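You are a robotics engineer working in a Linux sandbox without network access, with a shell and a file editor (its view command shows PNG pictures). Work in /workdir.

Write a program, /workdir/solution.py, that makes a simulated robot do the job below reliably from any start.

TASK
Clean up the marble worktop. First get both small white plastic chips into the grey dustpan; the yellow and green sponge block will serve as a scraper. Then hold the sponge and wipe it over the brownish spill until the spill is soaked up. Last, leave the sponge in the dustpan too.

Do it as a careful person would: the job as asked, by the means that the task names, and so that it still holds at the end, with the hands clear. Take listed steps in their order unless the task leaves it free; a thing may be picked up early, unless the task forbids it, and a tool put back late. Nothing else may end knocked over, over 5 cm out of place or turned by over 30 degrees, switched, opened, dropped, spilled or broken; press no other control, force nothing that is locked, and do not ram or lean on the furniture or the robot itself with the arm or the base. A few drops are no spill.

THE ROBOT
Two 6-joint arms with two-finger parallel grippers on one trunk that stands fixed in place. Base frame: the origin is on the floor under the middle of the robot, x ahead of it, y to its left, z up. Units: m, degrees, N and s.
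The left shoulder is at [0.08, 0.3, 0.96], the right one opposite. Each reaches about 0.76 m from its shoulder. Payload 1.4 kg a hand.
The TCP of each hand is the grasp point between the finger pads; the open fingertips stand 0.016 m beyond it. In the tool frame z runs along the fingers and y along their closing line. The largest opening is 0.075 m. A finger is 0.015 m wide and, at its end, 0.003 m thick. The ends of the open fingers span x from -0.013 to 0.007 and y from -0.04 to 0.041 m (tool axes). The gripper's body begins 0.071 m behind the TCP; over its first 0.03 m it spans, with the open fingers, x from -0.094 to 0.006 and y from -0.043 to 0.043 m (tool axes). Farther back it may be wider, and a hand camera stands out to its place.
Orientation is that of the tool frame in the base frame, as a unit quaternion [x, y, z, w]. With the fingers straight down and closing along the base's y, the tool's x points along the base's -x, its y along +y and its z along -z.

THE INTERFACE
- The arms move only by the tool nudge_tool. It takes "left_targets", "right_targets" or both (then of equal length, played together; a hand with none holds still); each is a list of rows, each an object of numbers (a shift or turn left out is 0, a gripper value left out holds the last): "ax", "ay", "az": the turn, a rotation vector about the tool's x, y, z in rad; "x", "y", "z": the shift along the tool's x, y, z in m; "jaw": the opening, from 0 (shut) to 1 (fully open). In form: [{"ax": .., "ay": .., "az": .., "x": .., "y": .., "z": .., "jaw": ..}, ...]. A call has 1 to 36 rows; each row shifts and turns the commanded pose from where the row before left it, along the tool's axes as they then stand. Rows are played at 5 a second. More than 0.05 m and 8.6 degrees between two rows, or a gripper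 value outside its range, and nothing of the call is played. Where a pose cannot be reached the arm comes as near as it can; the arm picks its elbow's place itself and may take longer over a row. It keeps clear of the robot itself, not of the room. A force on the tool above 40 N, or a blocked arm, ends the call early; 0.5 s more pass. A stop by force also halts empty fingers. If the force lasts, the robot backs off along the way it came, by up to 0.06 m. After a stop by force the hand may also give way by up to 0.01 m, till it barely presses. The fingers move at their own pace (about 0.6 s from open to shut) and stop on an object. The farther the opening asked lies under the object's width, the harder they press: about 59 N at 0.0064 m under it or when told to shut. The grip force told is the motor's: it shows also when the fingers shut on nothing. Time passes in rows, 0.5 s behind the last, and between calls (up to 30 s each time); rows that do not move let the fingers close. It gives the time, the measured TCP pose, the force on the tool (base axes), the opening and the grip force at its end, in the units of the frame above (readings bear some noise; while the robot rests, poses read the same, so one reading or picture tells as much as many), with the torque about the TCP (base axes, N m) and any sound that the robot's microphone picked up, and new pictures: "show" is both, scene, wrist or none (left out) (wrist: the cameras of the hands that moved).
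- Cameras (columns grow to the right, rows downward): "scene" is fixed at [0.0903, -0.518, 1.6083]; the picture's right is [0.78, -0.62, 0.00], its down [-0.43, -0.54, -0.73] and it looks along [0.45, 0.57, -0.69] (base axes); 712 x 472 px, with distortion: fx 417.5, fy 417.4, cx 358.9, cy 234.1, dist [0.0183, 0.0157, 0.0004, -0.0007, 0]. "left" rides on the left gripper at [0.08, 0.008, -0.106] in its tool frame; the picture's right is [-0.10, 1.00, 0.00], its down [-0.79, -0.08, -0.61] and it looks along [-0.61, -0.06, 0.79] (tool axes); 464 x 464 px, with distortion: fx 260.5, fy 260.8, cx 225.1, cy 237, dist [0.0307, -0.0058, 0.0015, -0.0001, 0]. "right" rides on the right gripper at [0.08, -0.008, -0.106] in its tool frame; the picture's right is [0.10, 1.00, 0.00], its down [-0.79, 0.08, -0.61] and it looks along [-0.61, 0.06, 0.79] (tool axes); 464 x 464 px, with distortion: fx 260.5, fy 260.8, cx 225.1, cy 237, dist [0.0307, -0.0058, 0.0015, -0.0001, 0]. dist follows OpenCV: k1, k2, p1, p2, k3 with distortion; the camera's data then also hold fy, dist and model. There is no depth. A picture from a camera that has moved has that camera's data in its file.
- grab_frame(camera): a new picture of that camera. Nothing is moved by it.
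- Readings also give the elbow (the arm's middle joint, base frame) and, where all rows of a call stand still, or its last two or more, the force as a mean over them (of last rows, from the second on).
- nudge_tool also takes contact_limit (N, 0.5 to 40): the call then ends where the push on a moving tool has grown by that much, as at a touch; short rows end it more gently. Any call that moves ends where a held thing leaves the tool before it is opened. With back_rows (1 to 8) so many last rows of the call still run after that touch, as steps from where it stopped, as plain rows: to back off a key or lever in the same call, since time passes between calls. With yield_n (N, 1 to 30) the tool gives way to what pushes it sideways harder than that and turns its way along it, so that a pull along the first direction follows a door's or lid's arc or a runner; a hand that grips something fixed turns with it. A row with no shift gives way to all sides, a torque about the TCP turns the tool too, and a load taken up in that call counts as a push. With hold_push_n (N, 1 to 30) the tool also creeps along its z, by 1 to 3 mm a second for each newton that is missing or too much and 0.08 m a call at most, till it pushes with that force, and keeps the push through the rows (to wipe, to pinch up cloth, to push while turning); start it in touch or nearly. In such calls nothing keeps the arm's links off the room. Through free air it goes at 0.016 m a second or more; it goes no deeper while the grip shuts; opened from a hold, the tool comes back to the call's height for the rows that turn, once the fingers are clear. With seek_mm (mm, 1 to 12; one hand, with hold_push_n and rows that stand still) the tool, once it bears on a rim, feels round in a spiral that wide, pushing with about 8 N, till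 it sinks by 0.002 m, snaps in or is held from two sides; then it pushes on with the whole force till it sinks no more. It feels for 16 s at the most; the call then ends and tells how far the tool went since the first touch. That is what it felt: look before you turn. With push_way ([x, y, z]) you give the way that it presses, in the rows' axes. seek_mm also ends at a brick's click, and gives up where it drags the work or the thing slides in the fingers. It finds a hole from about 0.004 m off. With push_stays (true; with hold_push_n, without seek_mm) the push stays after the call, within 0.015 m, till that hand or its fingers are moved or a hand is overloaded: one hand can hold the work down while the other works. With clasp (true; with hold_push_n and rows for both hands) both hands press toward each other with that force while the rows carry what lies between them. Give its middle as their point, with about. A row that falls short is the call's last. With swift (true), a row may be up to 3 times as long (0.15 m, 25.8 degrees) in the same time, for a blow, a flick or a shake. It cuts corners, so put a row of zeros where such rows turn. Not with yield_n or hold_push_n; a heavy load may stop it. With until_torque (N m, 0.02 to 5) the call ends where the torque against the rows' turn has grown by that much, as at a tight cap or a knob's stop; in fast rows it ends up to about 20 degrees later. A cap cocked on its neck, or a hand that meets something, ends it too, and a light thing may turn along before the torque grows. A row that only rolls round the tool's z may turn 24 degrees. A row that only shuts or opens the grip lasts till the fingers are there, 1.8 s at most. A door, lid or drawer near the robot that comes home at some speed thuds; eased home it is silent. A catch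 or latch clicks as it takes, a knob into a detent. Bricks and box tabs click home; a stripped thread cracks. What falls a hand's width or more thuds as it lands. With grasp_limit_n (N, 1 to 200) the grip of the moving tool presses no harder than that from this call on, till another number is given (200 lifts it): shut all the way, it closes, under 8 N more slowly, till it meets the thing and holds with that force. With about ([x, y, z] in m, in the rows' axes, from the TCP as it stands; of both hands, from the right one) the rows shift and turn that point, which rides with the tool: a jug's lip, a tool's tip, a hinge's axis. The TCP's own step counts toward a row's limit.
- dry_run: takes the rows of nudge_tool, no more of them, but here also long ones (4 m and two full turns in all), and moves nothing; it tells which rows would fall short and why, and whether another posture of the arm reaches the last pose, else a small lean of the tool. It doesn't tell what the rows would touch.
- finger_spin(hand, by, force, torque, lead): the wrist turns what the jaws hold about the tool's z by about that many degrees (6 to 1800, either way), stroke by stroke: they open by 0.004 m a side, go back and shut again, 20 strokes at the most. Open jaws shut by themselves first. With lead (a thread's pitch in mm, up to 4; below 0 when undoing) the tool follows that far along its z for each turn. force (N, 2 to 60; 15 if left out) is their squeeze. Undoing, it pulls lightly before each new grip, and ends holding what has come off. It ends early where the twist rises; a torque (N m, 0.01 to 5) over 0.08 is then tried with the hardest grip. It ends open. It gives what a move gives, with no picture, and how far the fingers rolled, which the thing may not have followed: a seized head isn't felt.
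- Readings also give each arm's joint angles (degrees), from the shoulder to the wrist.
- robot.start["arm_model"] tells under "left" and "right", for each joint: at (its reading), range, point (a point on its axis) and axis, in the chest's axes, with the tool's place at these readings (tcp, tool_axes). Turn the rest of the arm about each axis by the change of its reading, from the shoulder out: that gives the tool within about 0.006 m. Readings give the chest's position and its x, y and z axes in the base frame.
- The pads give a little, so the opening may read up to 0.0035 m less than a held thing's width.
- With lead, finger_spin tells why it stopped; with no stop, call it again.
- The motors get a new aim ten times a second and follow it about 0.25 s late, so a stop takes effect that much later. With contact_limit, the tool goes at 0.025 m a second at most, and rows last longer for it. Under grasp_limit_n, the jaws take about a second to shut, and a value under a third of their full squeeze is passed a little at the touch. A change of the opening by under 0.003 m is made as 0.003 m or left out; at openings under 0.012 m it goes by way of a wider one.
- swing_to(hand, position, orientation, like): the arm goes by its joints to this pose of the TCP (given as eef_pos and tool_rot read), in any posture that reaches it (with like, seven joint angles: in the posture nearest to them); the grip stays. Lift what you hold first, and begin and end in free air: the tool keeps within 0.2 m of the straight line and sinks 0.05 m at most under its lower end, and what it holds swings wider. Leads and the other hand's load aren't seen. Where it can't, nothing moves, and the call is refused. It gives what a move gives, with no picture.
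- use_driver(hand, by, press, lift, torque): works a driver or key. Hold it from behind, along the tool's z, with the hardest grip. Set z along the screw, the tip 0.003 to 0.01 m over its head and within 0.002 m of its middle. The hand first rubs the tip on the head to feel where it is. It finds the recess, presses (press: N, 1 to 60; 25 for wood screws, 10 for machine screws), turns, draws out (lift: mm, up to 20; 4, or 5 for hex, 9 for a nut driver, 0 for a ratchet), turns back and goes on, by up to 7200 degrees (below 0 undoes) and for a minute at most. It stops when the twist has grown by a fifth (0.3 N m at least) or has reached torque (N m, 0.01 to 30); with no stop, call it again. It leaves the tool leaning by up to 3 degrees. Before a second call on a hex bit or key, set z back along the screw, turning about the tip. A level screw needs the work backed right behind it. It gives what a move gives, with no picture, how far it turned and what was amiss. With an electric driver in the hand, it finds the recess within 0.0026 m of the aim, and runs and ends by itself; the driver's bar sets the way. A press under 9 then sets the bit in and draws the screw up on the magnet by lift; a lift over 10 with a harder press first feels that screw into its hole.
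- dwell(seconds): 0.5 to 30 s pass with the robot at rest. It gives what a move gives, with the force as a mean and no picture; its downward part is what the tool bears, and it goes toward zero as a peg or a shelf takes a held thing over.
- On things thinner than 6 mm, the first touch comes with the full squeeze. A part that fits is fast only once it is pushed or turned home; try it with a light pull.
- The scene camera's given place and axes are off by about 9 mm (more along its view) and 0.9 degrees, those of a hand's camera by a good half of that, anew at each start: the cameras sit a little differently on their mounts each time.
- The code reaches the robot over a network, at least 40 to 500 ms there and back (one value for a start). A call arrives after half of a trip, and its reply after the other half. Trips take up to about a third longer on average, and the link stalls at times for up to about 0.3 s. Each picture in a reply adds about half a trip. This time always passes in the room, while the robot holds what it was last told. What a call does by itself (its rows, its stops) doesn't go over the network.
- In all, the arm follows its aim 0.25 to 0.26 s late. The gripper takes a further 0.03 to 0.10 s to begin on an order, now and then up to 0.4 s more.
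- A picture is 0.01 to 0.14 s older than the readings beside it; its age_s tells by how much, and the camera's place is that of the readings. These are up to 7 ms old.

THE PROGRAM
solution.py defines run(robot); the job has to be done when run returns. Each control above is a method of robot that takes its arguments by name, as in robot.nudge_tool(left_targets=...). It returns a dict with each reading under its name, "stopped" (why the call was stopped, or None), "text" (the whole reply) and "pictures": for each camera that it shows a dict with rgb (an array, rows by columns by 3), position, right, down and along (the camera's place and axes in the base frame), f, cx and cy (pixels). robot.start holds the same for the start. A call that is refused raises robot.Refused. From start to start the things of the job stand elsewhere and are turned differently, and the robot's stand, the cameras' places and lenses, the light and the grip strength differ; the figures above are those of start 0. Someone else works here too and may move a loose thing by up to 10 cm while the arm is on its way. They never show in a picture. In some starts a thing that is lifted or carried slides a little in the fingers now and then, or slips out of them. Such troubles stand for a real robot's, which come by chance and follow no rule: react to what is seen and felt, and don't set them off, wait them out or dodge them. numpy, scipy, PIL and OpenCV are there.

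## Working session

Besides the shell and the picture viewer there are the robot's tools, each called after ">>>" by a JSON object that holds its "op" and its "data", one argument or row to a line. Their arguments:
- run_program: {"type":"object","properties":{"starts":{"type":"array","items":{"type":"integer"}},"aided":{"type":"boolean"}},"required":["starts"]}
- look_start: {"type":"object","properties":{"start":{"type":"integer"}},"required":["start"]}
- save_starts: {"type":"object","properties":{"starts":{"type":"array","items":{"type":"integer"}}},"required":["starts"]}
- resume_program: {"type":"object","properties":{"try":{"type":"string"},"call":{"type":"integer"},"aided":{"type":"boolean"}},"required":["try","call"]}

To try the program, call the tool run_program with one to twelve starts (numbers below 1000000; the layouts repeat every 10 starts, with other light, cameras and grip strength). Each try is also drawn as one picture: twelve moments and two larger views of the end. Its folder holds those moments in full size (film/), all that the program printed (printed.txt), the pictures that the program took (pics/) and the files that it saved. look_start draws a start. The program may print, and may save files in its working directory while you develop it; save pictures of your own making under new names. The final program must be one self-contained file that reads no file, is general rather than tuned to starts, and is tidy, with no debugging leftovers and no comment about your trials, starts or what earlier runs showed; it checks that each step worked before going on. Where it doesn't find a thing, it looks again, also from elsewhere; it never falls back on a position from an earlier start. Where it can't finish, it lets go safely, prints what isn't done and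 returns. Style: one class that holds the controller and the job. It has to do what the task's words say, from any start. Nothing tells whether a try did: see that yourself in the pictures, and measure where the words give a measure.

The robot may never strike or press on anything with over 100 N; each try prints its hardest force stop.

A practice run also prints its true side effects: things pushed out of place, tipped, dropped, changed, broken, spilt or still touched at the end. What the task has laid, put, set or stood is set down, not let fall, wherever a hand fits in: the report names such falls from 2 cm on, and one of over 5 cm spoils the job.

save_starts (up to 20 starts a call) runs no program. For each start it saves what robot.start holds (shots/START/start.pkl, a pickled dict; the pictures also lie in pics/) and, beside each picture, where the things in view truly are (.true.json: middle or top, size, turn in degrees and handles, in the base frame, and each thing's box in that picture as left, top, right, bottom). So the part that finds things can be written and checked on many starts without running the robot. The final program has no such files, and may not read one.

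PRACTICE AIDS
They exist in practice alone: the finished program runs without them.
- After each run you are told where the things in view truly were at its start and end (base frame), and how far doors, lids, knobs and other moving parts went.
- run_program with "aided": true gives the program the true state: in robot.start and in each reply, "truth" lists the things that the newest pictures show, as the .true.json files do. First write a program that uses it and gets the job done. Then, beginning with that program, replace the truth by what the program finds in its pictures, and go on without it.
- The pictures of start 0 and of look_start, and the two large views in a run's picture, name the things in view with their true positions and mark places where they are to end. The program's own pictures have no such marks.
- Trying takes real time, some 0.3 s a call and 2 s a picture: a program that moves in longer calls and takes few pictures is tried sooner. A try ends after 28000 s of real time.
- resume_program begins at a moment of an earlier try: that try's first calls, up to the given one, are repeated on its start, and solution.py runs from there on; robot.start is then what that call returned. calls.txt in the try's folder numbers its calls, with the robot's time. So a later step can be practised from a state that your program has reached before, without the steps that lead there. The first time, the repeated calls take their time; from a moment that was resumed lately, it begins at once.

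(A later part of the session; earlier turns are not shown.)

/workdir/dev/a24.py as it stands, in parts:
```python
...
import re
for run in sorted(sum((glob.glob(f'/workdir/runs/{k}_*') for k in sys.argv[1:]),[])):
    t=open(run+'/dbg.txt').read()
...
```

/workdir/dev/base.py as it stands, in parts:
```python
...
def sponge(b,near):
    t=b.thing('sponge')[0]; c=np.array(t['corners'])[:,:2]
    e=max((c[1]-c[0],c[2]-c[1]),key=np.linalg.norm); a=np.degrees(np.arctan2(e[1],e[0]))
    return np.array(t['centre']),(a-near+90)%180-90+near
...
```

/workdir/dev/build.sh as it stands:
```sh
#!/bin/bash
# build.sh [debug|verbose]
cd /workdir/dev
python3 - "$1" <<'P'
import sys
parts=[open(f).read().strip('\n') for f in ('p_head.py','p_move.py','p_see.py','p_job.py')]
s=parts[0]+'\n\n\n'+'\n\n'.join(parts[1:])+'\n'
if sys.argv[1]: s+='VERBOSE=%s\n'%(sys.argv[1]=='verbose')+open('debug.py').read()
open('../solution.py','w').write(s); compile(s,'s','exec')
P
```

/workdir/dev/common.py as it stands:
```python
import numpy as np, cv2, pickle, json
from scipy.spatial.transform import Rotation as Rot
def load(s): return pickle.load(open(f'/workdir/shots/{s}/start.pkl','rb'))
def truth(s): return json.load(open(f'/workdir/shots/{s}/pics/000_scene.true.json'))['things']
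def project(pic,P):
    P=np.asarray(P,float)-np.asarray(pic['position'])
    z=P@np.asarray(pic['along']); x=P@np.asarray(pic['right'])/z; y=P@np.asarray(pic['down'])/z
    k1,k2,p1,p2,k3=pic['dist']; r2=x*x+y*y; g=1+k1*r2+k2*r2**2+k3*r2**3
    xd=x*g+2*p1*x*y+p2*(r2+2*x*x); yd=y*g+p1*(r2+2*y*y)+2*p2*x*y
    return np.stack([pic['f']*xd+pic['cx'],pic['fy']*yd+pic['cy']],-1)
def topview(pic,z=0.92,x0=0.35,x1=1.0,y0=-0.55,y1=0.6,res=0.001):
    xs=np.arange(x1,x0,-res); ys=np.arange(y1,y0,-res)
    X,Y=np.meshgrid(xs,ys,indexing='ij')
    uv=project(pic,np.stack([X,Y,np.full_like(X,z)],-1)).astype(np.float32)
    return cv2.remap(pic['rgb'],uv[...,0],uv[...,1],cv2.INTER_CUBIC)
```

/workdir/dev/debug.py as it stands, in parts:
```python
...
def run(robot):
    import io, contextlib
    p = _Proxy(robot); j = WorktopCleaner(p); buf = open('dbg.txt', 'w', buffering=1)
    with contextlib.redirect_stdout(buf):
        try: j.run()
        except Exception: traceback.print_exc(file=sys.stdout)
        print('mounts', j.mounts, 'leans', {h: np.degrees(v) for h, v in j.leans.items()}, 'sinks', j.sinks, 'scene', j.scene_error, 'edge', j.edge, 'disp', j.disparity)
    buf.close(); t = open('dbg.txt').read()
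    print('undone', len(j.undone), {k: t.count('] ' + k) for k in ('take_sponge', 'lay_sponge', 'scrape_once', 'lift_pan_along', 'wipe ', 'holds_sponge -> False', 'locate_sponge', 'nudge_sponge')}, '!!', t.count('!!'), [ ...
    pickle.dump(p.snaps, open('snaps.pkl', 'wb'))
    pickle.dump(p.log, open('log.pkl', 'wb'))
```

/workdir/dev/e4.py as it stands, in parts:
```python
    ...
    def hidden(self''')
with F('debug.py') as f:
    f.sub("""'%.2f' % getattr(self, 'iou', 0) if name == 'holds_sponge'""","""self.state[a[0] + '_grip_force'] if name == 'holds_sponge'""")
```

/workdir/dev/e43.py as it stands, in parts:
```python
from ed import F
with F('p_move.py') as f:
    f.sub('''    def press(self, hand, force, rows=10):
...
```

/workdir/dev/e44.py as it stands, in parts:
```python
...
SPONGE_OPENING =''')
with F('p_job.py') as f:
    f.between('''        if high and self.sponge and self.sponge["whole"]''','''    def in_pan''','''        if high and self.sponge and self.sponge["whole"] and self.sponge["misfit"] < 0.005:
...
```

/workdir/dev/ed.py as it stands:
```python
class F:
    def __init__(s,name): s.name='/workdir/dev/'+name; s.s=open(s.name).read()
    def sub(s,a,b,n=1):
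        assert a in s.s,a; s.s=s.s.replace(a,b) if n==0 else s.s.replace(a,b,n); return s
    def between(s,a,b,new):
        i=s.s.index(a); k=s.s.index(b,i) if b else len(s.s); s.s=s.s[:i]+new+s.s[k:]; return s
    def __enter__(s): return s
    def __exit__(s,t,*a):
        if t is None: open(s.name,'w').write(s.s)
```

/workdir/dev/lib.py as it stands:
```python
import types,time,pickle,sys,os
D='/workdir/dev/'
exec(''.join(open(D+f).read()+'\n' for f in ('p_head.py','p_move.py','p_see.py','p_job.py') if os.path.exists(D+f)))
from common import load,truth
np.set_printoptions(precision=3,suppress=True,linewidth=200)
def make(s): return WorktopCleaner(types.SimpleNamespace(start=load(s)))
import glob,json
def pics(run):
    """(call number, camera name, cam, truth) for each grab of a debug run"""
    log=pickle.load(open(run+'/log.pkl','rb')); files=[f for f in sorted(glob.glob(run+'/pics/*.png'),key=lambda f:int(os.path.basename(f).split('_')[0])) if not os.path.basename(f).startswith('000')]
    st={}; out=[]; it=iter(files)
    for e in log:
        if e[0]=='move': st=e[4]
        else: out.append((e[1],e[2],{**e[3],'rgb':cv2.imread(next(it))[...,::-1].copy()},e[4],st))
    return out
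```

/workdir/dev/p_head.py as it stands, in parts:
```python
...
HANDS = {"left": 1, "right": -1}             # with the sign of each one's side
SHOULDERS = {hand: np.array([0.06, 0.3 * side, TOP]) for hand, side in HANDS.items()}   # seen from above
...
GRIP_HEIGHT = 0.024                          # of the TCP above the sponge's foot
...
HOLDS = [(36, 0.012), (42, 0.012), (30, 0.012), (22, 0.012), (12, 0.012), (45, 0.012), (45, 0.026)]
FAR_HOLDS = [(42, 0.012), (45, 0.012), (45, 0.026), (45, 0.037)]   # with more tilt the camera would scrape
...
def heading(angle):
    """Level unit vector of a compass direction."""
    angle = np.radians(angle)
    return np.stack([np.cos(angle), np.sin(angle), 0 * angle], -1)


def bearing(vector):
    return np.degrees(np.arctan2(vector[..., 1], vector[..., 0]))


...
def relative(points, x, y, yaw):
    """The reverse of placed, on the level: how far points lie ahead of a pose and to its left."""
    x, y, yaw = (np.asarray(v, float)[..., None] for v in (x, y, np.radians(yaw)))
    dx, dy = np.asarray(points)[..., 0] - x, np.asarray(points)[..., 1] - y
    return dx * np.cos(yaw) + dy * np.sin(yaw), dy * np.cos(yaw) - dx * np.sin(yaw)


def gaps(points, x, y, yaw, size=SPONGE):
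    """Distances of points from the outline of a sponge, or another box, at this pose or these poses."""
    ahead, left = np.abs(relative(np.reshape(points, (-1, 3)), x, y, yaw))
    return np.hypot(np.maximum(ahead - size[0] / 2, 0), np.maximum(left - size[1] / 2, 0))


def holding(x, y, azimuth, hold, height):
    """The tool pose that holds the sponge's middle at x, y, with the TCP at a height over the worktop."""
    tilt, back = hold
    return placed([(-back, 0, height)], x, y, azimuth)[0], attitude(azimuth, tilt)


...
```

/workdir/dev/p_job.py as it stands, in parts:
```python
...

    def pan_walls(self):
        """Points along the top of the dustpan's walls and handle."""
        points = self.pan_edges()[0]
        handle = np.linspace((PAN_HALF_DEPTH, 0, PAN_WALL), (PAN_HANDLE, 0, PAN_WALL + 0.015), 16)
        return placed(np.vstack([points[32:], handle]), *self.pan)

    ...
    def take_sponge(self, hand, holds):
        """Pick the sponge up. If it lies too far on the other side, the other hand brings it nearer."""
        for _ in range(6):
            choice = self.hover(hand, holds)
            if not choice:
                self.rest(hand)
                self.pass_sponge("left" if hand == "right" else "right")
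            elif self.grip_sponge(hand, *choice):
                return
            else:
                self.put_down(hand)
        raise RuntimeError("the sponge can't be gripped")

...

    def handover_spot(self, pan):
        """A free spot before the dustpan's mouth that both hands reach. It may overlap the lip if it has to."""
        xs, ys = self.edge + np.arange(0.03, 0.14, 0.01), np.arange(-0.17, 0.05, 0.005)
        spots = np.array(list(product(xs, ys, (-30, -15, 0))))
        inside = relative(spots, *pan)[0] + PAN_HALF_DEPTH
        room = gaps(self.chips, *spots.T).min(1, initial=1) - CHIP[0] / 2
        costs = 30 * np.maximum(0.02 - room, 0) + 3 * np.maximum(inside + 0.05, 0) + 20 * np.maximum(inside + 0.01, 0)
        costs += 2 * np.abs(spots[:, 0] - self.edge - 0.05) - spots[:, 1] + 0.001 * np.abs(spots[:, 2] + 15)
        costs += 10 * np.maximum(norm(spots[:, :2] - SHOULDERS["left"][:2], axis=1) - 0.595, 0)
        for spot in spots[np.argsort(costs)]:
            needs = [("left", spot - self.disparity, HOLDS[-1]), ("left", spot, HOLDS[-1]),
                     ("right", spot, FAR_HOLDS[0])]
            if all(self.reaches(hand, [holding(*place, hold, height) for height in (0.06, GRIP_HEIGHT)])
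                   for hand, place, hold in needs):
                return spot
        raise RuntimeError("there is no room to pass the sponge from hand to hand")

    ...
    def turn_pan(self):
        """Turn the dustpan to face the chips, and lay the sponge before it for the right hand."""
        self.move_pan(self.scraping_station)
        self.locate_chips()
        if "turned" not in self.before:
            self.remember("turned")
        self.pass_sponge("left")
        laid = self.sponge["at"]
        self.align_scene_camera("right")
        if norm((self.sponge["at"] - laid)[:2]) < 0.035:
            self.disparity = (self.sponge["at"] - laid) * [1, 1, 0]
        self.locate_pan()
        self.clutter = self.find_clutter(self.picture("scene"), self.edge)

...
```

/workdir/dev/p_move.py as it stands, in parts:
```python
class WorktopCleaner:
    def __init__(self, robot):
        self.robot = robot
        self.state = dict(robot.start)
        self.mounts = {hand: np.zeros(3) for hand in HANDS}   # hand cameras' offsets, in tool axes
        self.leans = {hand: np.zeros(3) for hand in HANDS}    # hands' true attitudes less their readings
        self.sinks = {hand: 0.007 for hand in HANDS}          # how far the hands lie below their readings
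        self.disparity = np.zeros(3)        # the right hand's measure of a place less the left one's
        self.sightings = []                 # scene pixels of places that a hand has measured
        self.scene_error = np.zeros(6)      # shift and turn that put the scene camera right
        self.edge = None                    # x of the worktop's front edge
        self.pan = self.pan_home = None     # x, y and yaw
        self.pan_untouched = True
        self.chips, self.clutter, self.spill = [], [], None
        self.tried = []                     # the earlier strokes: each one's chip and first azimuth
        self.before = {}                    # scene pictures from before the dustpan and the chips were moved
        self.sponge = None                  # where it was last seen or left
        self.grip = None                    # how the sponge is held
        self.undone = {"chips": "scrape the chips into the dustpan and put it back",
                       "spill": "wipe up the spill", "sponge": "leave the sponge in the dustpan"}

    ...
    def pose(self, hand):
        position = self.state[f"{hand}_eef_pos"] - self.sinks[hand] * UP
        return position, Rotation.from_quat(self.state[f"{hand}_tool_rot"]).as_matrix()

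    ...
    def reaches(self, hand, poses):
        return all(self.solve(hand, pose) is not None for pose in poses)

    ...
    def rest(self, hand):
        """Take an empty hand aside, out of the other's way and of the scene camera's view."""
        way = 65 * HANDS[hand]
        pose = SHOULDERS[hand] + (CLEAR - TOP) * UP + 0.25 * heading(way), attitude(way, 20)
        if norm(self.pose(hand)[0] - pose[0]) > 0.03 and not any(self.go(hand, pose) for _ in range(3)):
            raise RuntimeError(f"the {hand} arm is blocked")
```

```bash
cd /workdir/dev && python3 - <<'E'
from ed import F
with F('p_move.py') as f:
    f.sub('''        self.disparity = np.zeros(3)        # the right hand's measure of a place less the left one's
''','''        self.leeway = {hand: np.zeros(3) for hand in HANDS}   # how far beyond a handover spot each has to reach
''')
with F('p_job.py') as f:
    f.sub('''            if not choice:
                self.rest(hand)
''','''            if not choice:
                self.widen_leeway(hand)
                self.rest(hand)
''')
    f.sub('''    def handover_spot(self, pan):''','''    def widen_leeway(self, hand):
        self.leeway[hand] += 0.01 * heading(bearing(self.sponge["at"] - SHOULDERS[hand]))

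    def handover_spot(self, pan):''')
    f.between('''            needs = [("left", spot - self.disparity''','''                return spot
        raise RuntimeError("there is no room''','''            if all(self.reaches(hand, [holding(*place, hold, height) for height in (0.06, GRIP_HEIGHT)])
                   for hand, hold in (("left", HOLDS[-1]), ("right", FAR_HOLDS[0]))
                   for place in (spot + self.leeway[hand], spot)):
''')
    f.sub('''            self.disparity = (self.sponge["at"] - laid) * [1, 1, 0]
''','''            self.leeway["left"] = (laid - self.sponge["at"]) * [1, 1, 0]     # the two hands' measures differ
        self.widen_leeway("left")
''')
s=open('debug.py').read().replace("'disp', j.disparity","'leeway', j.leeway"); open('debug.py','w').write(s)
E
grep -n "disparity" p_*.py; grep -n -B3 -A16 "def turn_pan" p_job.py; grep -h -E "handover_spot" ../runs/049_start{1001,121,131,141,151,87,90,92,138}/dbg.txt | cut -c1-70 | paste - - - | head -20
```

```text
754-        self.locate_spill()
755-        self.park_sponge()
756-
757:    def turn_pan(self):
758-        """Turn the dustpan to face the chips, and lay the sponge before it for the right hand."""
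759-        self.move_pan(self.scraping_station)
760-        self.locate_chips()
761-        if "turned" not in self.before:
762-            self.remember("turned")
763-        self.pass_sponge("left")
764-        laid = self.sponge["at"]
765-        self.align_scene_camera("right")
766-        if norm((self.sponge["at"] - laid)[:2]) < 0.035:
767-            self.leeway["left"] = (laid - self.sponge["at"]) * [1, 1, 0]     # the two hands' measures differ
768-        self.widen_leeway("left")
769-        self.locate_pan()
770-        self.clutter = self.find_clutter(self.picture("scene"), self.edge)
771-
772-    def gather_chips(self):
773-        """Scrape the chips into the dustpan and put it back; True if both are seen in it."""
 [75] handover_spot -> [  0.532  -0.12  -30.   ]  	 [75] handover_spot -> [  0.532  -0.12  -30.   ]  	 [75] handover_spot -> [  0.532  -0.12  -30.   ]  
 [92] handover_spot -> [  0.532  -0.12  -30.   ]  	 [92] handover_spot -> [  0.532  -0.12  -30.   ]  	 [92] handover_spot -> [  0.532  -0.12  -30.   ]  
 [109] handover_spot -> [  0.532  -0.12  -30.   ]  	 [109] handover_spot -> [  0.532  -0.12  -30.   ]  	 [109] handover_spot -> [  0.532  -0.12  -30.   ]  
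[112] handover_spot -> [  0.532  -0.12  -30.   ]  	[223] handover_spot -> [  0.531  -0.1   -30.   ]  	 [55] handover_spot -> [  0.524  -0.125 -30.   ]  
 [55] handover_spot -> [  0.524  -0.125 -30.   ]  	 [55] handover_spot -> [  0.524  -0.125 -30.   ]  	 [70] handover_spot -> [  0.524  -0.125 -30.   ]  
 [70] handover_spot -> [  0.524  -0.125 -30.   ]  	 [70] handover_spot -> [  0.524  -0.125 -30.   ]  	 [88] handover_spot -> [  0.524  -0.125 -30.   ]  
 [88] handover_spot -> [  0.524  -0.125 -30.   ]  	 [88] handover_spot -> [  0.524  -0.125 -30.   ]  	[91] handover_spot -> [  0.524  -0.125 -30.   ]  
[194] handover_spot -> [  0.527  -0.105 -30.   ]  	 [60] handover_spot -> [  0.528  -0.12  -30.   ]  	 [60] handover_spot -> [  0.528  -0.12  -30.   ]  
 [60] handover_spot -> [  0.528  -0.12  -30.   ]  	 [77] handover_spot -> [  0.528  -0.12  -30.   ]  	 [77] handover_spot -> [  0.528  -0.12  -30.   ]  
 [77] handover_spot -> [  0.528  -0.12  -30.   ]  	 [94] handover_spot -> [  0.528  -0.12  -30.   ]  	 [94] handover_spot -> [  0.528  -0.12  -30.   ]  
 [94] handover_spot -> [  0.528  -0.12  -30.   ]  	[97] handover_spot -> [  0.528  -0.12  -30.   ]  	[200] handover_spot -> [  0.527  -0.1   -30.   ]  
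 [55] handover_spot -> [  0.525  -0.125 -30.   ]  	 [55] handover_spot -> [  0.525  -0.125 -30.   ]  	 [55] handover_spot -> [  0.525  -0.125 -30.   ]  
 [72] handover_spot -> [  0.525  -0.125 -30.   ]  	 [72] handover_spot -> [  0.525  -0.125 -30.   ]  	 [72] handover_spot -> [  0.525  -0.125 -30.   ]  
 [90] handover_spot -> [  0.525  -0.125 -30.   ]  	 [90] handover_spot -> [  0.525  -0.125 -30.   ]  	 [90] handover_spot -> [  0.525  -0.125 -30.   ]  
[93] handover_spot -> [  0.525  -0.125 -30.   ]  	[204] handover_spot -> [  0.527  -0.105 -30.   ]  	 [72] handover_spot -> [  0.531  -0.125 -30.   ]  
 [72] handover_spot -> [  0.531  -0.12  -30.   ]  	 [72] handover_spot -> [  0.531  -0.12  -30.   ]  	 [89] handover_spot -> [  0.531  -0.125 -30.   ]  
 [89] handover_spot -> [  0.531  -0.12  -30.   ]  	 [89] handover_spot -> [  0.531  -0.12  -30.   ]  	 [107] handover_spot -> [  0.531  -0.125 -30.   ]  
 [107] handover_spot -> [  0.531  -0.12  -30.   ]  	 [107] handover_spot -> [  0.531  -0.12  -30.   ]  	[110] handover_spot -> [  0.531  -0.12  -30.   ]  
[212] handover_spot -> [  0.529  -0.095 -30.   ]  	 [56] handover_spot -> [  0.483  -0.115 -15.   ]  	 [73] handover_spot -> [  0.483  -0.115 -15.   ]  
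 [91] handover_spot -> [  0.483  -0.115 -15.   ]  	[94] handover_spot -> [  0.483  -0.115 -15.   ]  	[203] handover_spot -> [  0.487  -0.115 -15.   ]  
```

```bash
cd /workdir/dev && python3 - <<'E'
from ed import F
with F('p_job.py') as f:
    f.sub('''        costs += 2 * np.abs(spots[:, 0] - self.edge - 0.05)''','''        costs += 15 * np.maximum(0.012 - gaps(self.pan_walls(pan), *spots.T).min(1), 0)
        costs += 2 * np.abs(spots[:, 0] - self.edge - 0.05)''')
    f.sub('''    def pan_walls(self):
        """Points along the top of the dustpan's walls and handle."""''','''    def pan_walls(self, pan=None):
        """Points along the top of the dustpan's walls and handle, where it is or at another pose."""''')
    f.sub('''np.vstack([points[32:], handle]), *self.pan)''','''np.vstack([points[32:], handle]), *(self.pan if pan is None else pan))''')
E
cat > t41.py <<'E'
from lib import *
import re
for run,pan in (('049_start101',[0.614,0.034,88]),('049_start1001',None),('049_start121',None),('049_start151',None),('049_start138',None),('044_start109',None),('049_start90',None)):
    d='/workdir/runs/'+run; snaps=pickle.load(open(d+'/snaps.pkl','rb')); t=open(d+'/dbg.txt').read()
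    k=[int(n) for n in re.findall(r'\[(\d+) \d+s\] scrape_once',t)][-1]
    j=make(int(run.split('start')[1])%60); j.__dict__.update(pickle.loads(snaps[k]))
    after=t.split(f'[{k} ')[-1]
    j.pan=np.array(re.findall(r'find_pan -> \[([^\]]*)\]',after)[0].split(),float)
    j.chips=[np.array(c.split(),float) for c in re.findall(r'\[([^\]]*)\]',re.findall(r'chips_in -> (.*)',after)[0])]
    print(run,j.pan,j.disparity)
    for extra in (0,0.01,0.02,0.03):
        j.leeway['left']=-j.disparity+extra*heading(-42)
        t0=time.time(); s=j.handover_spot(j.pan); print('   ',extra,s,'depth %.3f wall %.3f chip %.3f'%(relative(s,*j.pan)[0][0]+0.11,gaps(j.pan_walls(),*s).min(),gaps(j.chips,*s).min()),'%.1fs'%(time.time()-t0))
E
python3 t41.py
```

```text
049_start101 [ 0.613  0.034 88.5  ] [ 0.01   0.017 -0.   ]
    0 [  0.547  -0.09  -30.   ] depth -0.016 wall 0.012 chip 0.054 0.1s
    0.01 [  0.527  -0.085 -30.   ] depth -0.011 wall 0.000 chip 0.060 0.2s
    0.02 [  0.527  -0.085 -30.   ] depth -0.011 wall 0.000 chip 0.060 0.2s
    0.03 [  0.527  -0.07  -30.   ] depth 0.004 wall 0.000 chip 0.047 1.8s
049_start1001 [ 0.592 -0.008 76.   ] [0.01  0.025 0.   ]
    0 [  0.531  -0.1   -30.   ] depth 0.006 wall 0.032 chip 0.076 0.8s
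    0.01 [  0.531  -0.085 -30.   ] depth 0.020 wall 0.026 chip 0.063 1.9s
    0.02 [  0.531  -0.075 -30.   ] depth 0.030 wall 0.024 chip 0.054 2.6s
    0.03 [  0.531  -0.06  -30.   ] depth 0.045 wall 0.022 chip 0.041 3.8s
049_start121 [ 0.588 -0.015 75.   ] [0.008 0.022 0.   ]
    0 [  0.527  -0.105 -30.   ] depth 0.007 wall 0.034 chip 0.066 0.8s
    0.01 [  0.527  -0.09  -30.   ] depth 0.022 wall 0.028 chip 0.053 1.8s
    0.02 [  0.527  -0.075 -30.   ] depth 0.036 wall 0.025 chip 0.040 2.7s
    0.03 [  0.527  -0.065 -30.   ] depth 0.046 wall 0.023 chip 0.032 3.9s
049_start151 [ 0.594 -0.003 75.25 ] [-0.001  0.024  0.   ]
    0 [  0.53   -0.095 -30.   ] depth 0.005 wall 0.031 chip 0.070 0.7s
    0.01 [  0.53  -0.08 -30.  ] depth 0.019 wall 0.025 chip 0.057 1.8s
    0.02 [  0.53   -0.065 -30.   ] depth 0.034 wall 0.021 chip 0.044 3.0s
    0.03 [  0.53   -0.055 -30.   ] depth 0.043 wall 0.019 chip 0.035 4.3s
049_start138 [ 0.547  0.101 88.75 ] [-0.001 -0.007  0.   ]
    0 [  0.497  -0.06  -15.   ] depth -0.052 wall 0.038 chip 0.141 0.0s
    0.01 [  0.497  -0.06  -15.   ] depth -0.052 wall 0.038 chip 0.141 0.0s
    0.02 [  0.497  -0.06  -15.   ] depth -0.052 wall 0.038 chip 0.141 0.0s
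    0.03 [  0.497  -0.06  -15.   ] depth -0.052 wall 0.038 chip 0.141 0.0s
044_start109 [ 0.528 -0.018 81.75 ] [ 0.002 -0.001  0.   ]
    0 [  0.471  -0.13  -15.   ] depth -0.009 wall 0.034 chip 0.089 0.0s
    0.01 [  0.471  -0.13  -15.   ] depth -0.009 wall 0.034 chip 0.089 0.0s
    0.02 [  0.471  -0.13  -30.   ] depth -0.009 wall 0.032 chip 0.094 0.0s
    0.03 [  0.471  -0.13  -30.   ] depth -0.009 wall 0.032 chip 0.094 0.1s
049_start90 [ 0.556  0.099 87.5  ] [-0.003 -0.005  0.   ]
    0 [  0.489  -0.06  -15.   ] depth -0.052 wall 0.025 chip 0.118 0.0s
    0.01 [  0.489  -0.06  -15.   ] depth -0.052 wall 0.025 chip 0.118 0.0s
    0.02 [  0.489  -0.06  -15.   ] depth -0.052 wall 0.025 chip 0.118 0.0s
    0.03 [  0.489  -0.06  -15.   ] depth -0.052 wall 0.025 chip 0.118 0.0s
```

```bash
cd /workdir/dev && ./build.sh debug; grep -n -B7 -A5 "!!.*force" ../runs/049_start95/dbg.txt | sed -E 's/ rot \[[^]]*\]//' | cut -c1-190 | head -30
```

```text
365- [290] l True at [0.513 0.172 1.006] err [-2.  0.  7.] F [-1.5, 1.7, -2.0] w 0.0392
366- [291] l True at [0.516 0.171 0.979] err [ 1. -1.  7.] F [3.1, -0.9, 2.1] w 0.0392
367-     TRUE sponge [0.522, 0.166, 0.973]   0.992
368- [292] holds_sponge -> True 7.2 
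369- [293] l True at [0.514 0.172 0.954] err [-1. -0. -1.] F [-1.3, -0.4, 2.5] w 0.0392
370- [294] l press [0.518 0.171 0.94 ] F [-0.3, -0.4, 3.4] w 0.0396
371- [295] l False at [0.544 0.17  0.935] err [29. -2. -6.] F [8.0, -1.6, 3.9] w 0.0396
372:  !! 296 stopped in row 11 (left hand): the force on the tool passed its limit at 40 N (the readings are from after the stop); the commanded pose is now the measured one ["left joints al
373- [296] l False at [0.553 0.181 0.938] err [ 38. -11.   3.] F [0.2, -0.1, 1.2] w 0.0396
374- [297] l False at [0.544 0.211 0.934] err [29. -1. -4.] F [6.1, 0.3, 4.6] w 0.0396
375- [298] l False at [0.524 0.214 0.941] err [-20.   3. -41.] F [0.5, 0.2, -2.4] w 0.0392
376- [299] l True at [0.536 0.211 0.972] err [ -8.   0. -10.] F [-4.3, 1.0, -2.5] w 0.0392
377-     TRUE sponge [0.543, 0.209, 0.968]   0.988
```

>>> {"op": "run_program", "data": {
  "starts": [101,161,171,181,139,149,148,96,97,100,102,103],
  "aided": true
}}

```text
start 101: the program ran to its end; ended at 531 s after 353 calls; force stops 1, the hardest at 40 N; side effects: none; picture: runs/050_start101/film.png
truly, at the start (base frame, m): corner block middle [0.636, -0.285, 0.928], turned 59.0 degrees; dustpan middle [0.678, -0.06, 0.952], turned -180.0 degrees; corner block middle [0.546, -0.377, 0.928], turned 39.0 degrees; sponge middle [0.571, 0.269, 0.936]; work glove middle [0.796, 0.323, 0.929]; work glove middle [0.83, -0.23, 0.929]
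truly, at the end (base frame, m): corner block middle [0.569, -0.012, 0.932], turned -74.0 degrees; dustpan middle [0.678, -0.06, 0.952], turned -179.0 degrees; corner block middle [0.597, -0.08, 0.932], turned -104.0 degrees; sponge middle [0.6, 0.014, 0.95]
truly, parts that move: worktop drill direction switch slides from -4 (shut) to 4 (open) mm: 4 at the start, 4 to 4 on the way, 4 at the end; worktop drill trigger slides from 0 (shut) to 7 (open) mm: -0 at the start, -0 to -0 on the way, -0 at the end; top near drawer runner slides from 0 (shut) to 400 (open) mm: 0 at the start, 0 to 0 on the way, 0 at the end
undone 0 {'take_sponge': 5, 'lay_sponge': 5, 'scrape_once': 2, 'lift_pan_along': 4, 'wipe ': 2, 'holds_sponge -> False': 0, 'locate_sponge': 1, 'nudge_sponge': 0} !! 4 []

start 161: the program ran to its end; ended at 517 s after 341 calls; force stops 0; side effects: none; picture: runs/050_start161/film.png
truly, at the start (base frame, m): corner block middle [0.636, -0.285, 0.928], turned 59.0 degrees; dustpan middle [0.678, -0.06, 0.952], turned -180.0 degrees; corner block middle [0.546, -0.377, 0.928], turned 39.0 degrees; sponge middle [0.571, 0.269, 0.936]; work glove middle [0.796, 0.323, 0.929]; work glove middle [0.83, -0.23, 0.929]
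truly, at the end (base frame, m): corner block middle [0.617, -0.056, 0.932], turned -55.0 degrees; dustpan middle [0.676, -0.063, 0.952], turned -179.0 degrees; corner block middle [0.613, -0.077, 0.932], turned -55.0 degrees; sponge middle [0.59, 0.016, 0.941]
truly, parts that move: worktop drill direction switch slides from -4 (shut) to 4 (open) mm: 4 at the start, 4 to 4 on the way, 4 at the end; worktop drill trigger slides from 0 (shut) to 7 (open) mm: -0 at the start, -0 to -0 on the way, -0 at the end; top near drawer runner slides from 0 (shut) to 400 (open) mm: 0 at the start, 0 to 0 on the way, 0 at the end
undone 0 {'take_sponge': 5, 'lay_sponge': 5, 'scrape_once': 2, 'lift_pan_along': 4, 'wipe ': 2, 'holds_sponge -> False': 0, 'locate_sponge': 1, 'nudge_sponge': 0} !! 1 []

start 171: the program ran to its end; ended at 539 s after 345 calls; force stops 0; side effects: none; picture: runs/050_start171/film.png
truly, at the start (base frame, m): corner block middle [0.636, -0.285, 0.928], turned 59.0 degrees; dustpan middle [0.678, -0.06, 0.952], turned -180.0 degrees; corner block middle [0.546, -0.377, 0.928], turned 39.0 degrees; sponge middle [0.571, 0.269, 0.936]; work glove middle [0.796, 0.323, 0.929]; work glove middle [0.83, -0.23, 0.929]
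truly, at the end (base frame, m): corner block middle [0.604, -0.052, 0.932], turned -10.0 degrees; dustpan middle [0.668, -0.071, 0.952], turned 178.0 degrees; corner block middle [0.595, -0.09, 0.932], turned -81.0 degrees; sponge middle [0.585, 0.0, 0.941]
truly, parts that move: worktop drill trigger slides from 0 (shut) to 7 (open) mm: -0 at the start, -0 to -0 on the way, -0 at the end; worktop drill direction switch slides from -4 (shut) to 4 (open) mm: 4 at the start, 4 to 4 on the way, 4 at the end
undone 0 {'take_sponge': 5, 'lay_sponge': 5, 'scrape_once': 2, 'lift_pan_along': 4, 'wipe ': 2, 'holds_sponge -> False': 0, 'locate_sponge': 1, 'nudge_sponge': 0} !! 4 []

start 181: the program ran to its end; ended at 652 s after 341 calls; force stops 0; side effects: none; picture: runs/050_start181/film.png
truly, at the start (base frame, m): corner block middle [0.636, -0.285, 0.928], turned 59.0 degrees; dustpan middle [0.678, -0.06, 0.952], turned -180.0 degrees; corner block middle [0.546, -0.377, 0.928], turned 39.0 degrees; sponge middle [0.571, 0.269, 0.936]; work glove middle [0.796, 0.323, 0.929]; work glove middle [0.83, -0.23, 0.929]
truly, at the end (base frame, m): corner block middle [0.609, -0.048, 0.932], turned -74.0 degrees; dustpan middle [0.671, -0.068, 0.952], turned 179.0 degrees; corner block middle [0.629, -0.08, 0.932], turned -56.0 degrees; sponge middle [0.589, 0.006, 0.941]
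truly, parts that move: worktop drill direction switch slides from -4 (shut) to 4 (open) mm: 4 at the start, 4 to 4 on the way, 4 at the end; worktop drill trigger slides from 0 (shut) to 7 (open) mm: -0 at the start, -0 to -0 on the way, -0 at the end; top near drawer runner slides from 0 (shut) to 400 (open) mm: 0 at the start, 0 to 0 on the way, 0 at the end
undone 0 {'take_sponge': 5, 'lay_sponge': 5, 'scrape_once': 2, 'lift_pan_along': 4, 'wipe ': 2, 'holds_sponge -> False': 0, 'locate_sponge': 1, 'nudge_sponge': 0} !! 7 []

start 139: the program ran to its end; ended at 525 s after 343 calls; force stops 0; side effects: none; picture: runs/050_start139/film.png
truly, at the start (base frame, m): corner block middle [0.597, -0.217, 0.928], turned -141.0 degrees; dustpan middle [0.628, -0.06, 0.952], turned -180.0 degrees; corner block middle [0.63, -0.27, 0.928], turned -66.0 degrees; sponge middle [0.526, 0.254, 0.936]; work glove middle [0.746, 0.323, 0.929]
truly, at the end (base frame, m): corner block middle [0.589, -0.103, 0.932], turned 18.0 degrees; dustpan middle [0.629, -0.065, 0.952], turned -179.0 degrees; corner block middle [0.587, -0.034, 0.932], turned 25.0 degrees; sponge middle [0.543, -0.065, 0.951]
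truly, parts that move: worktop drill direction switch slides from -4 (shut) to 4 (open) mm: 4 at the start, 4 to 4 on the way, 4 at the end; worktop drill trigger slides from 0 (shut) to 7 (open) mm: -0 at the start, -0 to -0 on the way, -0 at the end; middle near drawer runner slides from 0 (shut) to 400 (open) mm: 0 at the start, 0 to 0 on the way, 0 at the end
undone 0 {'take_sponge': 5, 'lay_sponge': 5, 'scrape_once': 2, 'lift_pan_along': 4, 'wipe ': 2, 'holds_sponge -> False': 0, 'locate_sponge': 1, 'nudge_sponge': 0} !! 3 []

start 149: the program ran to its end; ended at 580 s after 311 calls; force stops 0; side effects: none; picture: runs/050_start149/film.png
truly, at the start (base frame, m): corner block middle [0.597, -0.217, 0.928], turned -141.0 degrees; dustpan middle [0.628, -0.06, 0.952], turned -180.0 degrees; corner block middle [0.63, -0.27, 0.928], turned -66.0 degrees; sponge middle [0.526, 0.254, 0.936]; work glove middle [0.746, 0.323, 0.929]
truly, at the end (base frame, m): corner block middle [0.568, -0.075, 0.932], turned 90.0 degrees; dustpan middle [0.622, -0.063, 0.952], turned 179.0 degrees; corner block middle [0.571, -0.031, 0.932], turned -168.0 degrees; sponge middle [0.537, -0.119, 0.941]
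truly, parts that move: worktop drill direction switch slides from -4 (shut) to 4 (open) mm: 4 at the start, 4 to 4 on the way, 4 at the end; worktop drill trigger slides from 0 (shut) to 7 (open) mm: -0 at the start, -0 to -0 on the way, -0 at the end
undone 0 {'take_sponge': 5, 'lay_sponge': 5, 'scrape_once': 1, 'lift_pan_along': 4, 'wipe ': 2, 'holds_sponge -> False': 0, 'locate_sponge': 1, 'nudge_sponge': 0} !! 1 []

start 148: the program ran to its end; ended at 535 s after 336 calls; force stops 0; side effects: none; picture: runs/050_start148/film.png
truly, at the start (base frame, m): corner block middle [0.52, -0.132, 0.928], turned 75.0 degrees; dustpan middle [0.628, 0.04, 0.952], turned -180.0 degrees; corner block middle [0.544, -0.175, 0.928], turned 11.0 degrees; sponge middle [0.496, 0.41, 0.936]; top near drawer runner middle [0.705, -0.356, 0.818], slid to 0.0 (shut 0.0, open 0.4)
truly, at the end (base frame, m): corner block middle [0.59, 0.055, 0.932], turned 22.0 degrees; dustpan middle [0.622, 0.034, 0.952], turned 179.0 degrees; corner block middle [0.608, 0.079, 0.932], turned -47.0 degrees; sponge middle [0.544, -0.001, 0.941]
truly, parts that move: top near drawer runner slides from 0 (shut) to 400 (open) mm: 0 at the start, 0 to 0 on the way, 0 at the end; worktop drill trigger slides from 0 (shut) to 7 (open) mm: -0 at the start, -0 to -0 on the way, -0 at the end; worktop drill direction switch slides from -4 (shut) to 4 (open) mm: 4 at the start, 4 to 4 on the way, 4 at the end
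undone 0 {'take_sponge': 5, 'lay_sponge': 5, 'scrape_once': 2, 'lift_pan_along': 4, 'wipe ': 2, 'holds_sponge -> False': 0, 'locate_sponge': 1, 'nudge_sponge': 0} !! 5 []

start 96: the program ran to its end; ended at 560 s after 341 calls; force stops 0; side effects: none; picture: runs/050_start96/film.png
truly, at the start (base frame, m): corner block middle [0.658, -0.285, 0.928], turned -128.0 degrees; dustpan middle [0.628, -0.01, 0.952], turned -180.0 degrees; corner block middle [0.463, -0.243, 0.928], turned -43.0 degrees; sponge middle [0.576, 0.402, 0.936]; work glove middle [0.746, 0.373, 0.929]
truly, at the end (base frame, m): corner block middle [0.58, 0.01, 0.932], turned 99.0 degrees; dustpan middle [0.625, -0.017, 0.952], turned 177.0 degrees; corner block middle [0.565, 0.001, 0.932], turned -80.0 degrees; sponge middle [0.541, -0.051, 0.941]
truly, parts that move: worktop drill direction switch slides from -4 (shut) to 4 (open) mm: 4 at the start, 4 to 4 on the way, 4 at the end; worktop drill trigger slides from 0 (shut) to 7 (open) mm: -0 at the start, -0 to -0 on the way, -0 at the end; top near drawer runner slides from 0 (shut) to 400 (open) mm: 0 at the start, 0 to 0 on the way, 0 at the end
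undone 0 {'take_sponge': 5, 'lay_sponge': 5, 'scrape_once': 2, 'lift_pan_along': 4, 'wipe ': 2, 'holds_sponge -> False': 0, 'locate_sponge': 1, 'nudge_sponge': 1} !! 2 []

start 97: the program ran to its end; ended at 540 s after 332 calls; force stops 0; side effects: none; picture: runs/050_start97/film.png
truly, at the start (base frame, m): corner block middle [0.47, -0.252, 0.928], turned -84.0 degrees; dustpan middle [0.628, -0.01, 0.952], turned -180.0 degrees; corner block middle [0.532, -0.324, 0.928], turned -94.0 degrees; sponge middle [0.561, 0.324, 0.936]; work glove middle [0.746, 0.373, 0.929]
truly, at the end (base frame, m): corner block middle [0.569, -0.021, 0.932], turned -82.0 degrees; dustpan middle [0.623, -0.025, 0.952], turned 179.0 degrees; corner block middle [0.583, -0.001, 0.932], turned -80.0 degrees; sponge middle [0.525, -0.078, 0.942]
truly, parts that move: worktop drill direction switch slides from -4 (shut) to 4 (open) mm: 4 at the start, 4 to 4 on the way, 4 at the end; worktop drill trigger slides from 0 (shut) to 7 (open) mm: -0 at the start, -0 to -0 on the way, -0 at the end; top near drawer runner slides from 0 (shut) to 400 (open) mm: 0 at the start, 0 to 0 on the way, 0 at the end
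undone 0 {'take_sponge': 5, 'lay_sponge': 5, 'scrape_once': 2, 'lift_pan_along': 4, 'wipe ': 2, 'holds_sponge -> False': 0, 'locate_sponge': 1, 'nudge_sponge': 0} !! 3 []

start 100: the program ran to its end; ended at 545 s after 327 calls; force stops 0; side effects: none; picture: runs/050_start100/film.png
truly, at the start (base frame, m): corner block middle [0.648, -0.13, 0.928], turned 149.0 degrees; dustpan middle [0.628, 0.04, 0.952], turned -180.0 degrees; corner block middle [0.648, -0.298, 0.928], turned 171.0 degrees; sponge middle [0.528, 0.438, 0.936]; top near drawer runner middle [0.705, -0.356, 0.818], slid to 0.0 (shut 0.0, open 0.4)
truly, at the end (base frame, m): corner block middle [0.557, 0.061, 0.932], turned 106.0 degrees; dustpan middle [0.619, 0.022, 0.952], turned 180.0 degrees; corner block middle [0.572, 0.069, 0.932], turned 106.0 degrees; sponge middle [0.549, -0.017, 0.94]
truly, parts that move: top near drawer runner slides from 0 (shut) to 400 (open) mm: 0 at the start, 0 to 0 on the way, 0 at the end; worktop drill trigger slides from 0 (shut) to 7 (open) mm: -0 at the start, -0 to -0 on the way, -0 at the end; worktop drill direction switch slides from -4 (shut) to 4 (open) mm: 4 at the start, 4 to 4 on the way, 4 at the end
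undone 0 {'take_sponge': 5, 'lay_sponge': 5, 'scrape_once': 2, 'lift_pan_along': 4, 'wipe ': 2, 'holds_sponge -> False': 0, 'locate_sponge': 1, 'nudge_sponge': 0} !! 3 []

start 102: the program ran to its end; ended at 547 s after 349 calls; force stops 0; side effects: none; picture: runs/050_start102/film.png
truly, at the start (base frame, m): corner block middle [0.584, -0.17, 0.928], turned 69.0 degrees; dustpan middle [0.628, -0.01, 0.952], turned -180.0 degrees; corner block middle [0.619, -0.295, 0.928], turned -41.0 degrees; sponge middle [0.587, 0.327, 0.936]; work glove middle [0.746, 0.373, 0.929]
truly, at the end (base frame, m): corner block middle [0.578, 0.003, 0.932], turned -64.0 degrees; dustpan middle [0.624, -0.014, 0.952], turned -179.0 degrees; corner block middle [0.565, -0.017, 0.932], turned -78.0 degrees; sponge middle [0.536, -0.069, 0.942]
truly, parts that move: worktop drill trigger slides from 0 (shut) to 7 (open) mm: -0 at the start, -0 to -0 on the way, -0 at the end; worktop drill direction switch slides from -4 (shut) to 4 (open) mm: 4 at the start, 4 to 4 on the way, 4 at the end; middle near drawer runner slides from 0 (shut) to 400 (open) mm: 0 at the start, 0 to 0 on the way, 0 at the end
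undone 0 {'take_sponge': 5, 'lay_sponge': 5, 'scrape_once': 2, 'lift_pan_along': 4, 'wipe ': 2, 'holds_sponge -> False': 0, 'locate_sponge': 1, 'nudge_sponge': 0} !! 0 []

start 103: the program ran to its end; ended at 568 s after 340 calls; force stops 0; side effects: none; picture: runs/050_start103/film.png
truly, at the start (base frame, m): corner block middle [0.553, -0.315, 0.928], turned 73.0 degrees; dustpan middle [0.628, -0.01, 0.952], turned -180.0 degrees; corner block middle [0.624, -0.283, 0.928], turned 111.0 degrees; sponge middle [0.502, 0.409, 0.936]; work glove middle [0.746, 0.373, 0.929]
truly, at the end (base frame, m): corner block middle [0.592, -0.029, 0.932], turned 0.0 degrees; dustpan middle [0.627, -0.026, 0.952], turned -178.0 degrees; corner block middle [0.565, -0.024, 0.932], turned 85.0 degrees; sponge middle [0.576, 0.025, 0.94]
truly, parts that move: worktop drill trigger slides from 0 (shut) to 7 (open) mm: -0 at the start, -0 to -0 on the way, -0 at the end; worktop drill direction switch slides from -4 (shut) to 4 (open) mm: 4 at the start, 4 to 4 on the way, 4 at the end
undone 0 {'take_sponge': 5, 'lay_sponge': 5, 'scrape_once': 2, 'lift_pan_along': 4, 'wipe ': 2, 'holds_sponge -> False': 0, 'locate_sponge': 1, 'nudge_sponge': 0} !! 4 []
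```

```bash
cd /workdir/dev && grep -n -B6 -A3 "!!.*force" ../runs/050_start101/dbg.txt | sed -E 's/ rot \[[^]]*\]//' | cut -c1-130 | head -14; for r in 050_start101 050_start139 049_start151; do echo == $r; tail -n 42 ../runs/$r/dbg.txt | grep -E "chips_in|spot_in_pan|TRUE (corner|dustpa)|find_pan|sight_sponge|sponge_in" | sed -E 's/standing.*//' | cut -c1-120; done; cat > a27.py <<'E'
from lib import *
import re
for run in sorted(sum((glob.glob(f'/workdir/runs/{k}_*') for k in sys.argv[1:]),[])):
    t=open(run+'/dbg.txt').read(); out=[]
    for w in re.split(r'\] wipe ',t)[1:]:
        w=w.split('lookout')[0]
        pre,post=w.split('l press')[0],w.split('l press')[-1]
        z0=float(re.findall(r'at \[ *\S+ +\S+ +([0-9.]+)',pre)[-1])
        rows=re.findall(r'l (True|False) at \[ *\S+ +\S+ +([0-9.]+) *\] err \[ *(\S+) +(\S+) +(\S+?) *\]',post)
        rows=[r for r in rows if abs(float(r[4]))<13 and float(r[1])<z0]
        out.append('%s'%[(round((float(r[1])-z0+0.008)*1000),int(float(r[2]))) for r in rows[:4]])
    print(run[-12:],' '.join(out).replace(', ',','))
E
python3 a27.py 049 050
```

```text
403-[318] spill_in -> <(152, 3)>  
404-[318 484s] wipe <(152, 3)>
405- [319] l True at [0.626 0.16  1.007] err [0. 0. 3.] F [-12.1, 3.8, -6.0] w 0.0371
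406- [320] l True at [0.657 0.151 0.986] err [ 2. -1.  9.] F [-7.8, 2.9, -1.9] w 0.0371
407-     TRUE sponge [0.652, 0.164, 0.938]   0.957
408- [321] holds_sponge -> True 6.2 
409:  !! 322 stopped in row 3 (left hand): the force on the tool passed its limit at 40 N (the readings are from after the stop); 
410- [322] l False at [0.657 0.153 0.979] err [ 2.  1. 19.] F [-12.5, 3.6, -7.8] w 0.0371
411- [323] l press [0.665 0.15  0.963] F [13.0, -3.8, 3.0] w 0.0371
412- [324] l True at [0.651 0.153 0.953] err [ -3.   1. -10.] F [4.4, -1.7, 1.8] w 0.0371
== 050_start101
[332] find_pan -> [ 0.623 -0.06   2.   ]  
[332] chips_in -> ([ 0.599 -0.075  0.92 ], [ 0.576 -0.003  0.92 ])  
[332] spot_in_pan -> [  0.59   -0.002 -13.   ]  
  [343] sight_sponge -> {at=[0.605 0.005 0.943], yaw=166.9, lean=[ 0.103 -0.253], 
  [348] sight_sponge -> {at=[0.606 0.008 0.941], yaw=-14.24, lean=[ 0.105 -0.249], 
     TRUE corner [0.569, -0.012, 0.932] -74.0 1 [0.924, 0.94]
 [352] sponge_in -> {at=[0.598 0.027 0.92 ], yaw=-18.97, lean=[0. 0.], 
[353] find_pan -> [ 0.623 -0.06   2.   ]  
== 050_start139
[327] find_pan -> [ 0.568 -0.07   0.25 ]  
[327] chips_in -> ([ 0.581 -0.097  0.92 ], [ 0.581 -0.041  0.92 ])  
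[327] spot_in_pan -> [  0.538  -0.061 -29.75 ]  
  [338] sight_sponge -> {at=[ 0.532 -0.064  0.925], yaw=149.6, lean=[0. 0.], 
     TRUE corner [0.589, -0.103, 0.932] 18.0 0 [0.924, 0.94]
     TRUE corner [0.587, -0.034, 0.932] 25.0 0 [0.924, 0.94]
 [342] sponge_in -> {at=[ 0.55  -0.061  0.92 ], yaw=-24.43, lean=[0. 0.], 
[343] find_pan -> [ 0.568 -0.07   0.25 ]  
== 049_start151
[339] find_pan -> [ 0.621 -0.057 -0.5  ]  
[339] chips_in -> ([ 0.619 -0.026  0.92 ], [ 0.637 -0.043  0.92 ])  
[339] spot_in_pan -> [ 0.592  0.003 -0.5  ]  
  [349] sight_sponge -> {at=[0.602 0.022 0.932], yaw=179.3, lean=[ 0.324 -0.017], 
     TRUE corner [0.636, -0.047, 0.932] -88.0 0 [0.924, 0.94]
     TRUE corner [0.618, -0.034, 0.932] 93.0 1 [0.924, 0.94]
 [352] sponge_in -> {at=[0.594 0.022 0.92 ], yaw=1.533, lean=[0. 0.], 
[353] find_pan -> [ 0.621 -0.057 -0.25 ]  
49_start1001 [(-5,21),(-9,6),(-10,1)] [(-2,22),(-6,6),(-7,1)]
049_start101 
049_start121 [(-8,23),(-11,5),(-11,-2)] [(-9,24),(-13,4),(-12,0)]
049_start131 [(-13,23),(-16,5),(-16,-1)] [(-14,23),(-17,6),(-17,-1)]
049_start138 [(-10,20),(-13,7),(-13,1)] [(-10,28),(-11,4),(-11,-2)]
049_start141 [(-14,23),(-17,5),(-17,0)] [(-9,23),(-13,4),(-13,-1)]
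049_start151 [(-5,21),(-6,3),(-6,-2),(-5,0)] [(-4,21),(-5,3),(-5,-1)]
/049_start87 [(-11,29),(-12,3),(-12,-2)] [(-13,28),(-13,3),(-13,-1)]
/049_start90 [(-8,29),(-8,4),(-7,-2)] [(-13,28),(-14,5),(-13,-1)]
/049_start92 [(-7,30),(-7,3),(-7,-1),(-7,-1)] [(-12,30),(-12,2),(-12,-1)]
/049_start93 [(-12,29),(-14,4),(-13,-2)] [(-9,26),(-12,6),(-11,0)]
/049_start95 [(-11,29),(-8,38),(-12,29)] [(-10,27),(-11,7),(-10,-1)]
050_start100 [(-7,28),(-8,4),(-8,-1),(-8,0)] [(-7,27),(-9,6),(-8,-1),(-8,-2)]
050_start101 [(-11,24),(-15,5),(-15,0),(-15,0)] [(-18,-3),(-22,2)]
050_start102 [(-5,28),(-6,4),(-6,0)] [(-7,28),(-8,5),(-7,-2)]
050_start103 [(-10,30),(-10,4),(-9,-2)] [(-8,29),(-10,4),(-9,-1)]
050_start139 [(-9,28),(-11,2),(-10,0),(-10,0)] [(-7,27),(-8,4),(-8,-1)]
050_start148 [(-8,30),(-10,29),(-9,2),(-9,-4)] [(-11,29),(-12,3),(-11,-2)]
050_start149 [(-7,27),(-10,2),(-9,0),(-9,0)] [(-10,25),(-12,5),(-11,-1)]
050_start161 [(-9,24),(-13,4),(-12,0)] [(-6,23),(-10,6),(-11,0)]
050_start171 [(-13,25),(-16,4),(-16,-1)] [(-14,26),(-17,3),(-17,0)]
050_start181 [(-8,24),(-12,5),(-12,-1)] [(-6,23),(-11,5),(-11,1)]
/050_start96 [(-7,27),(-10,4),(-9,-2),(-9,0)] [(-8,27),(-11,4),(-10,-1)]
/050_start97 [(-8,29),(-9,3),(-8,-1)] [(-9,28),(-10,5),(-9,-2)]
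```

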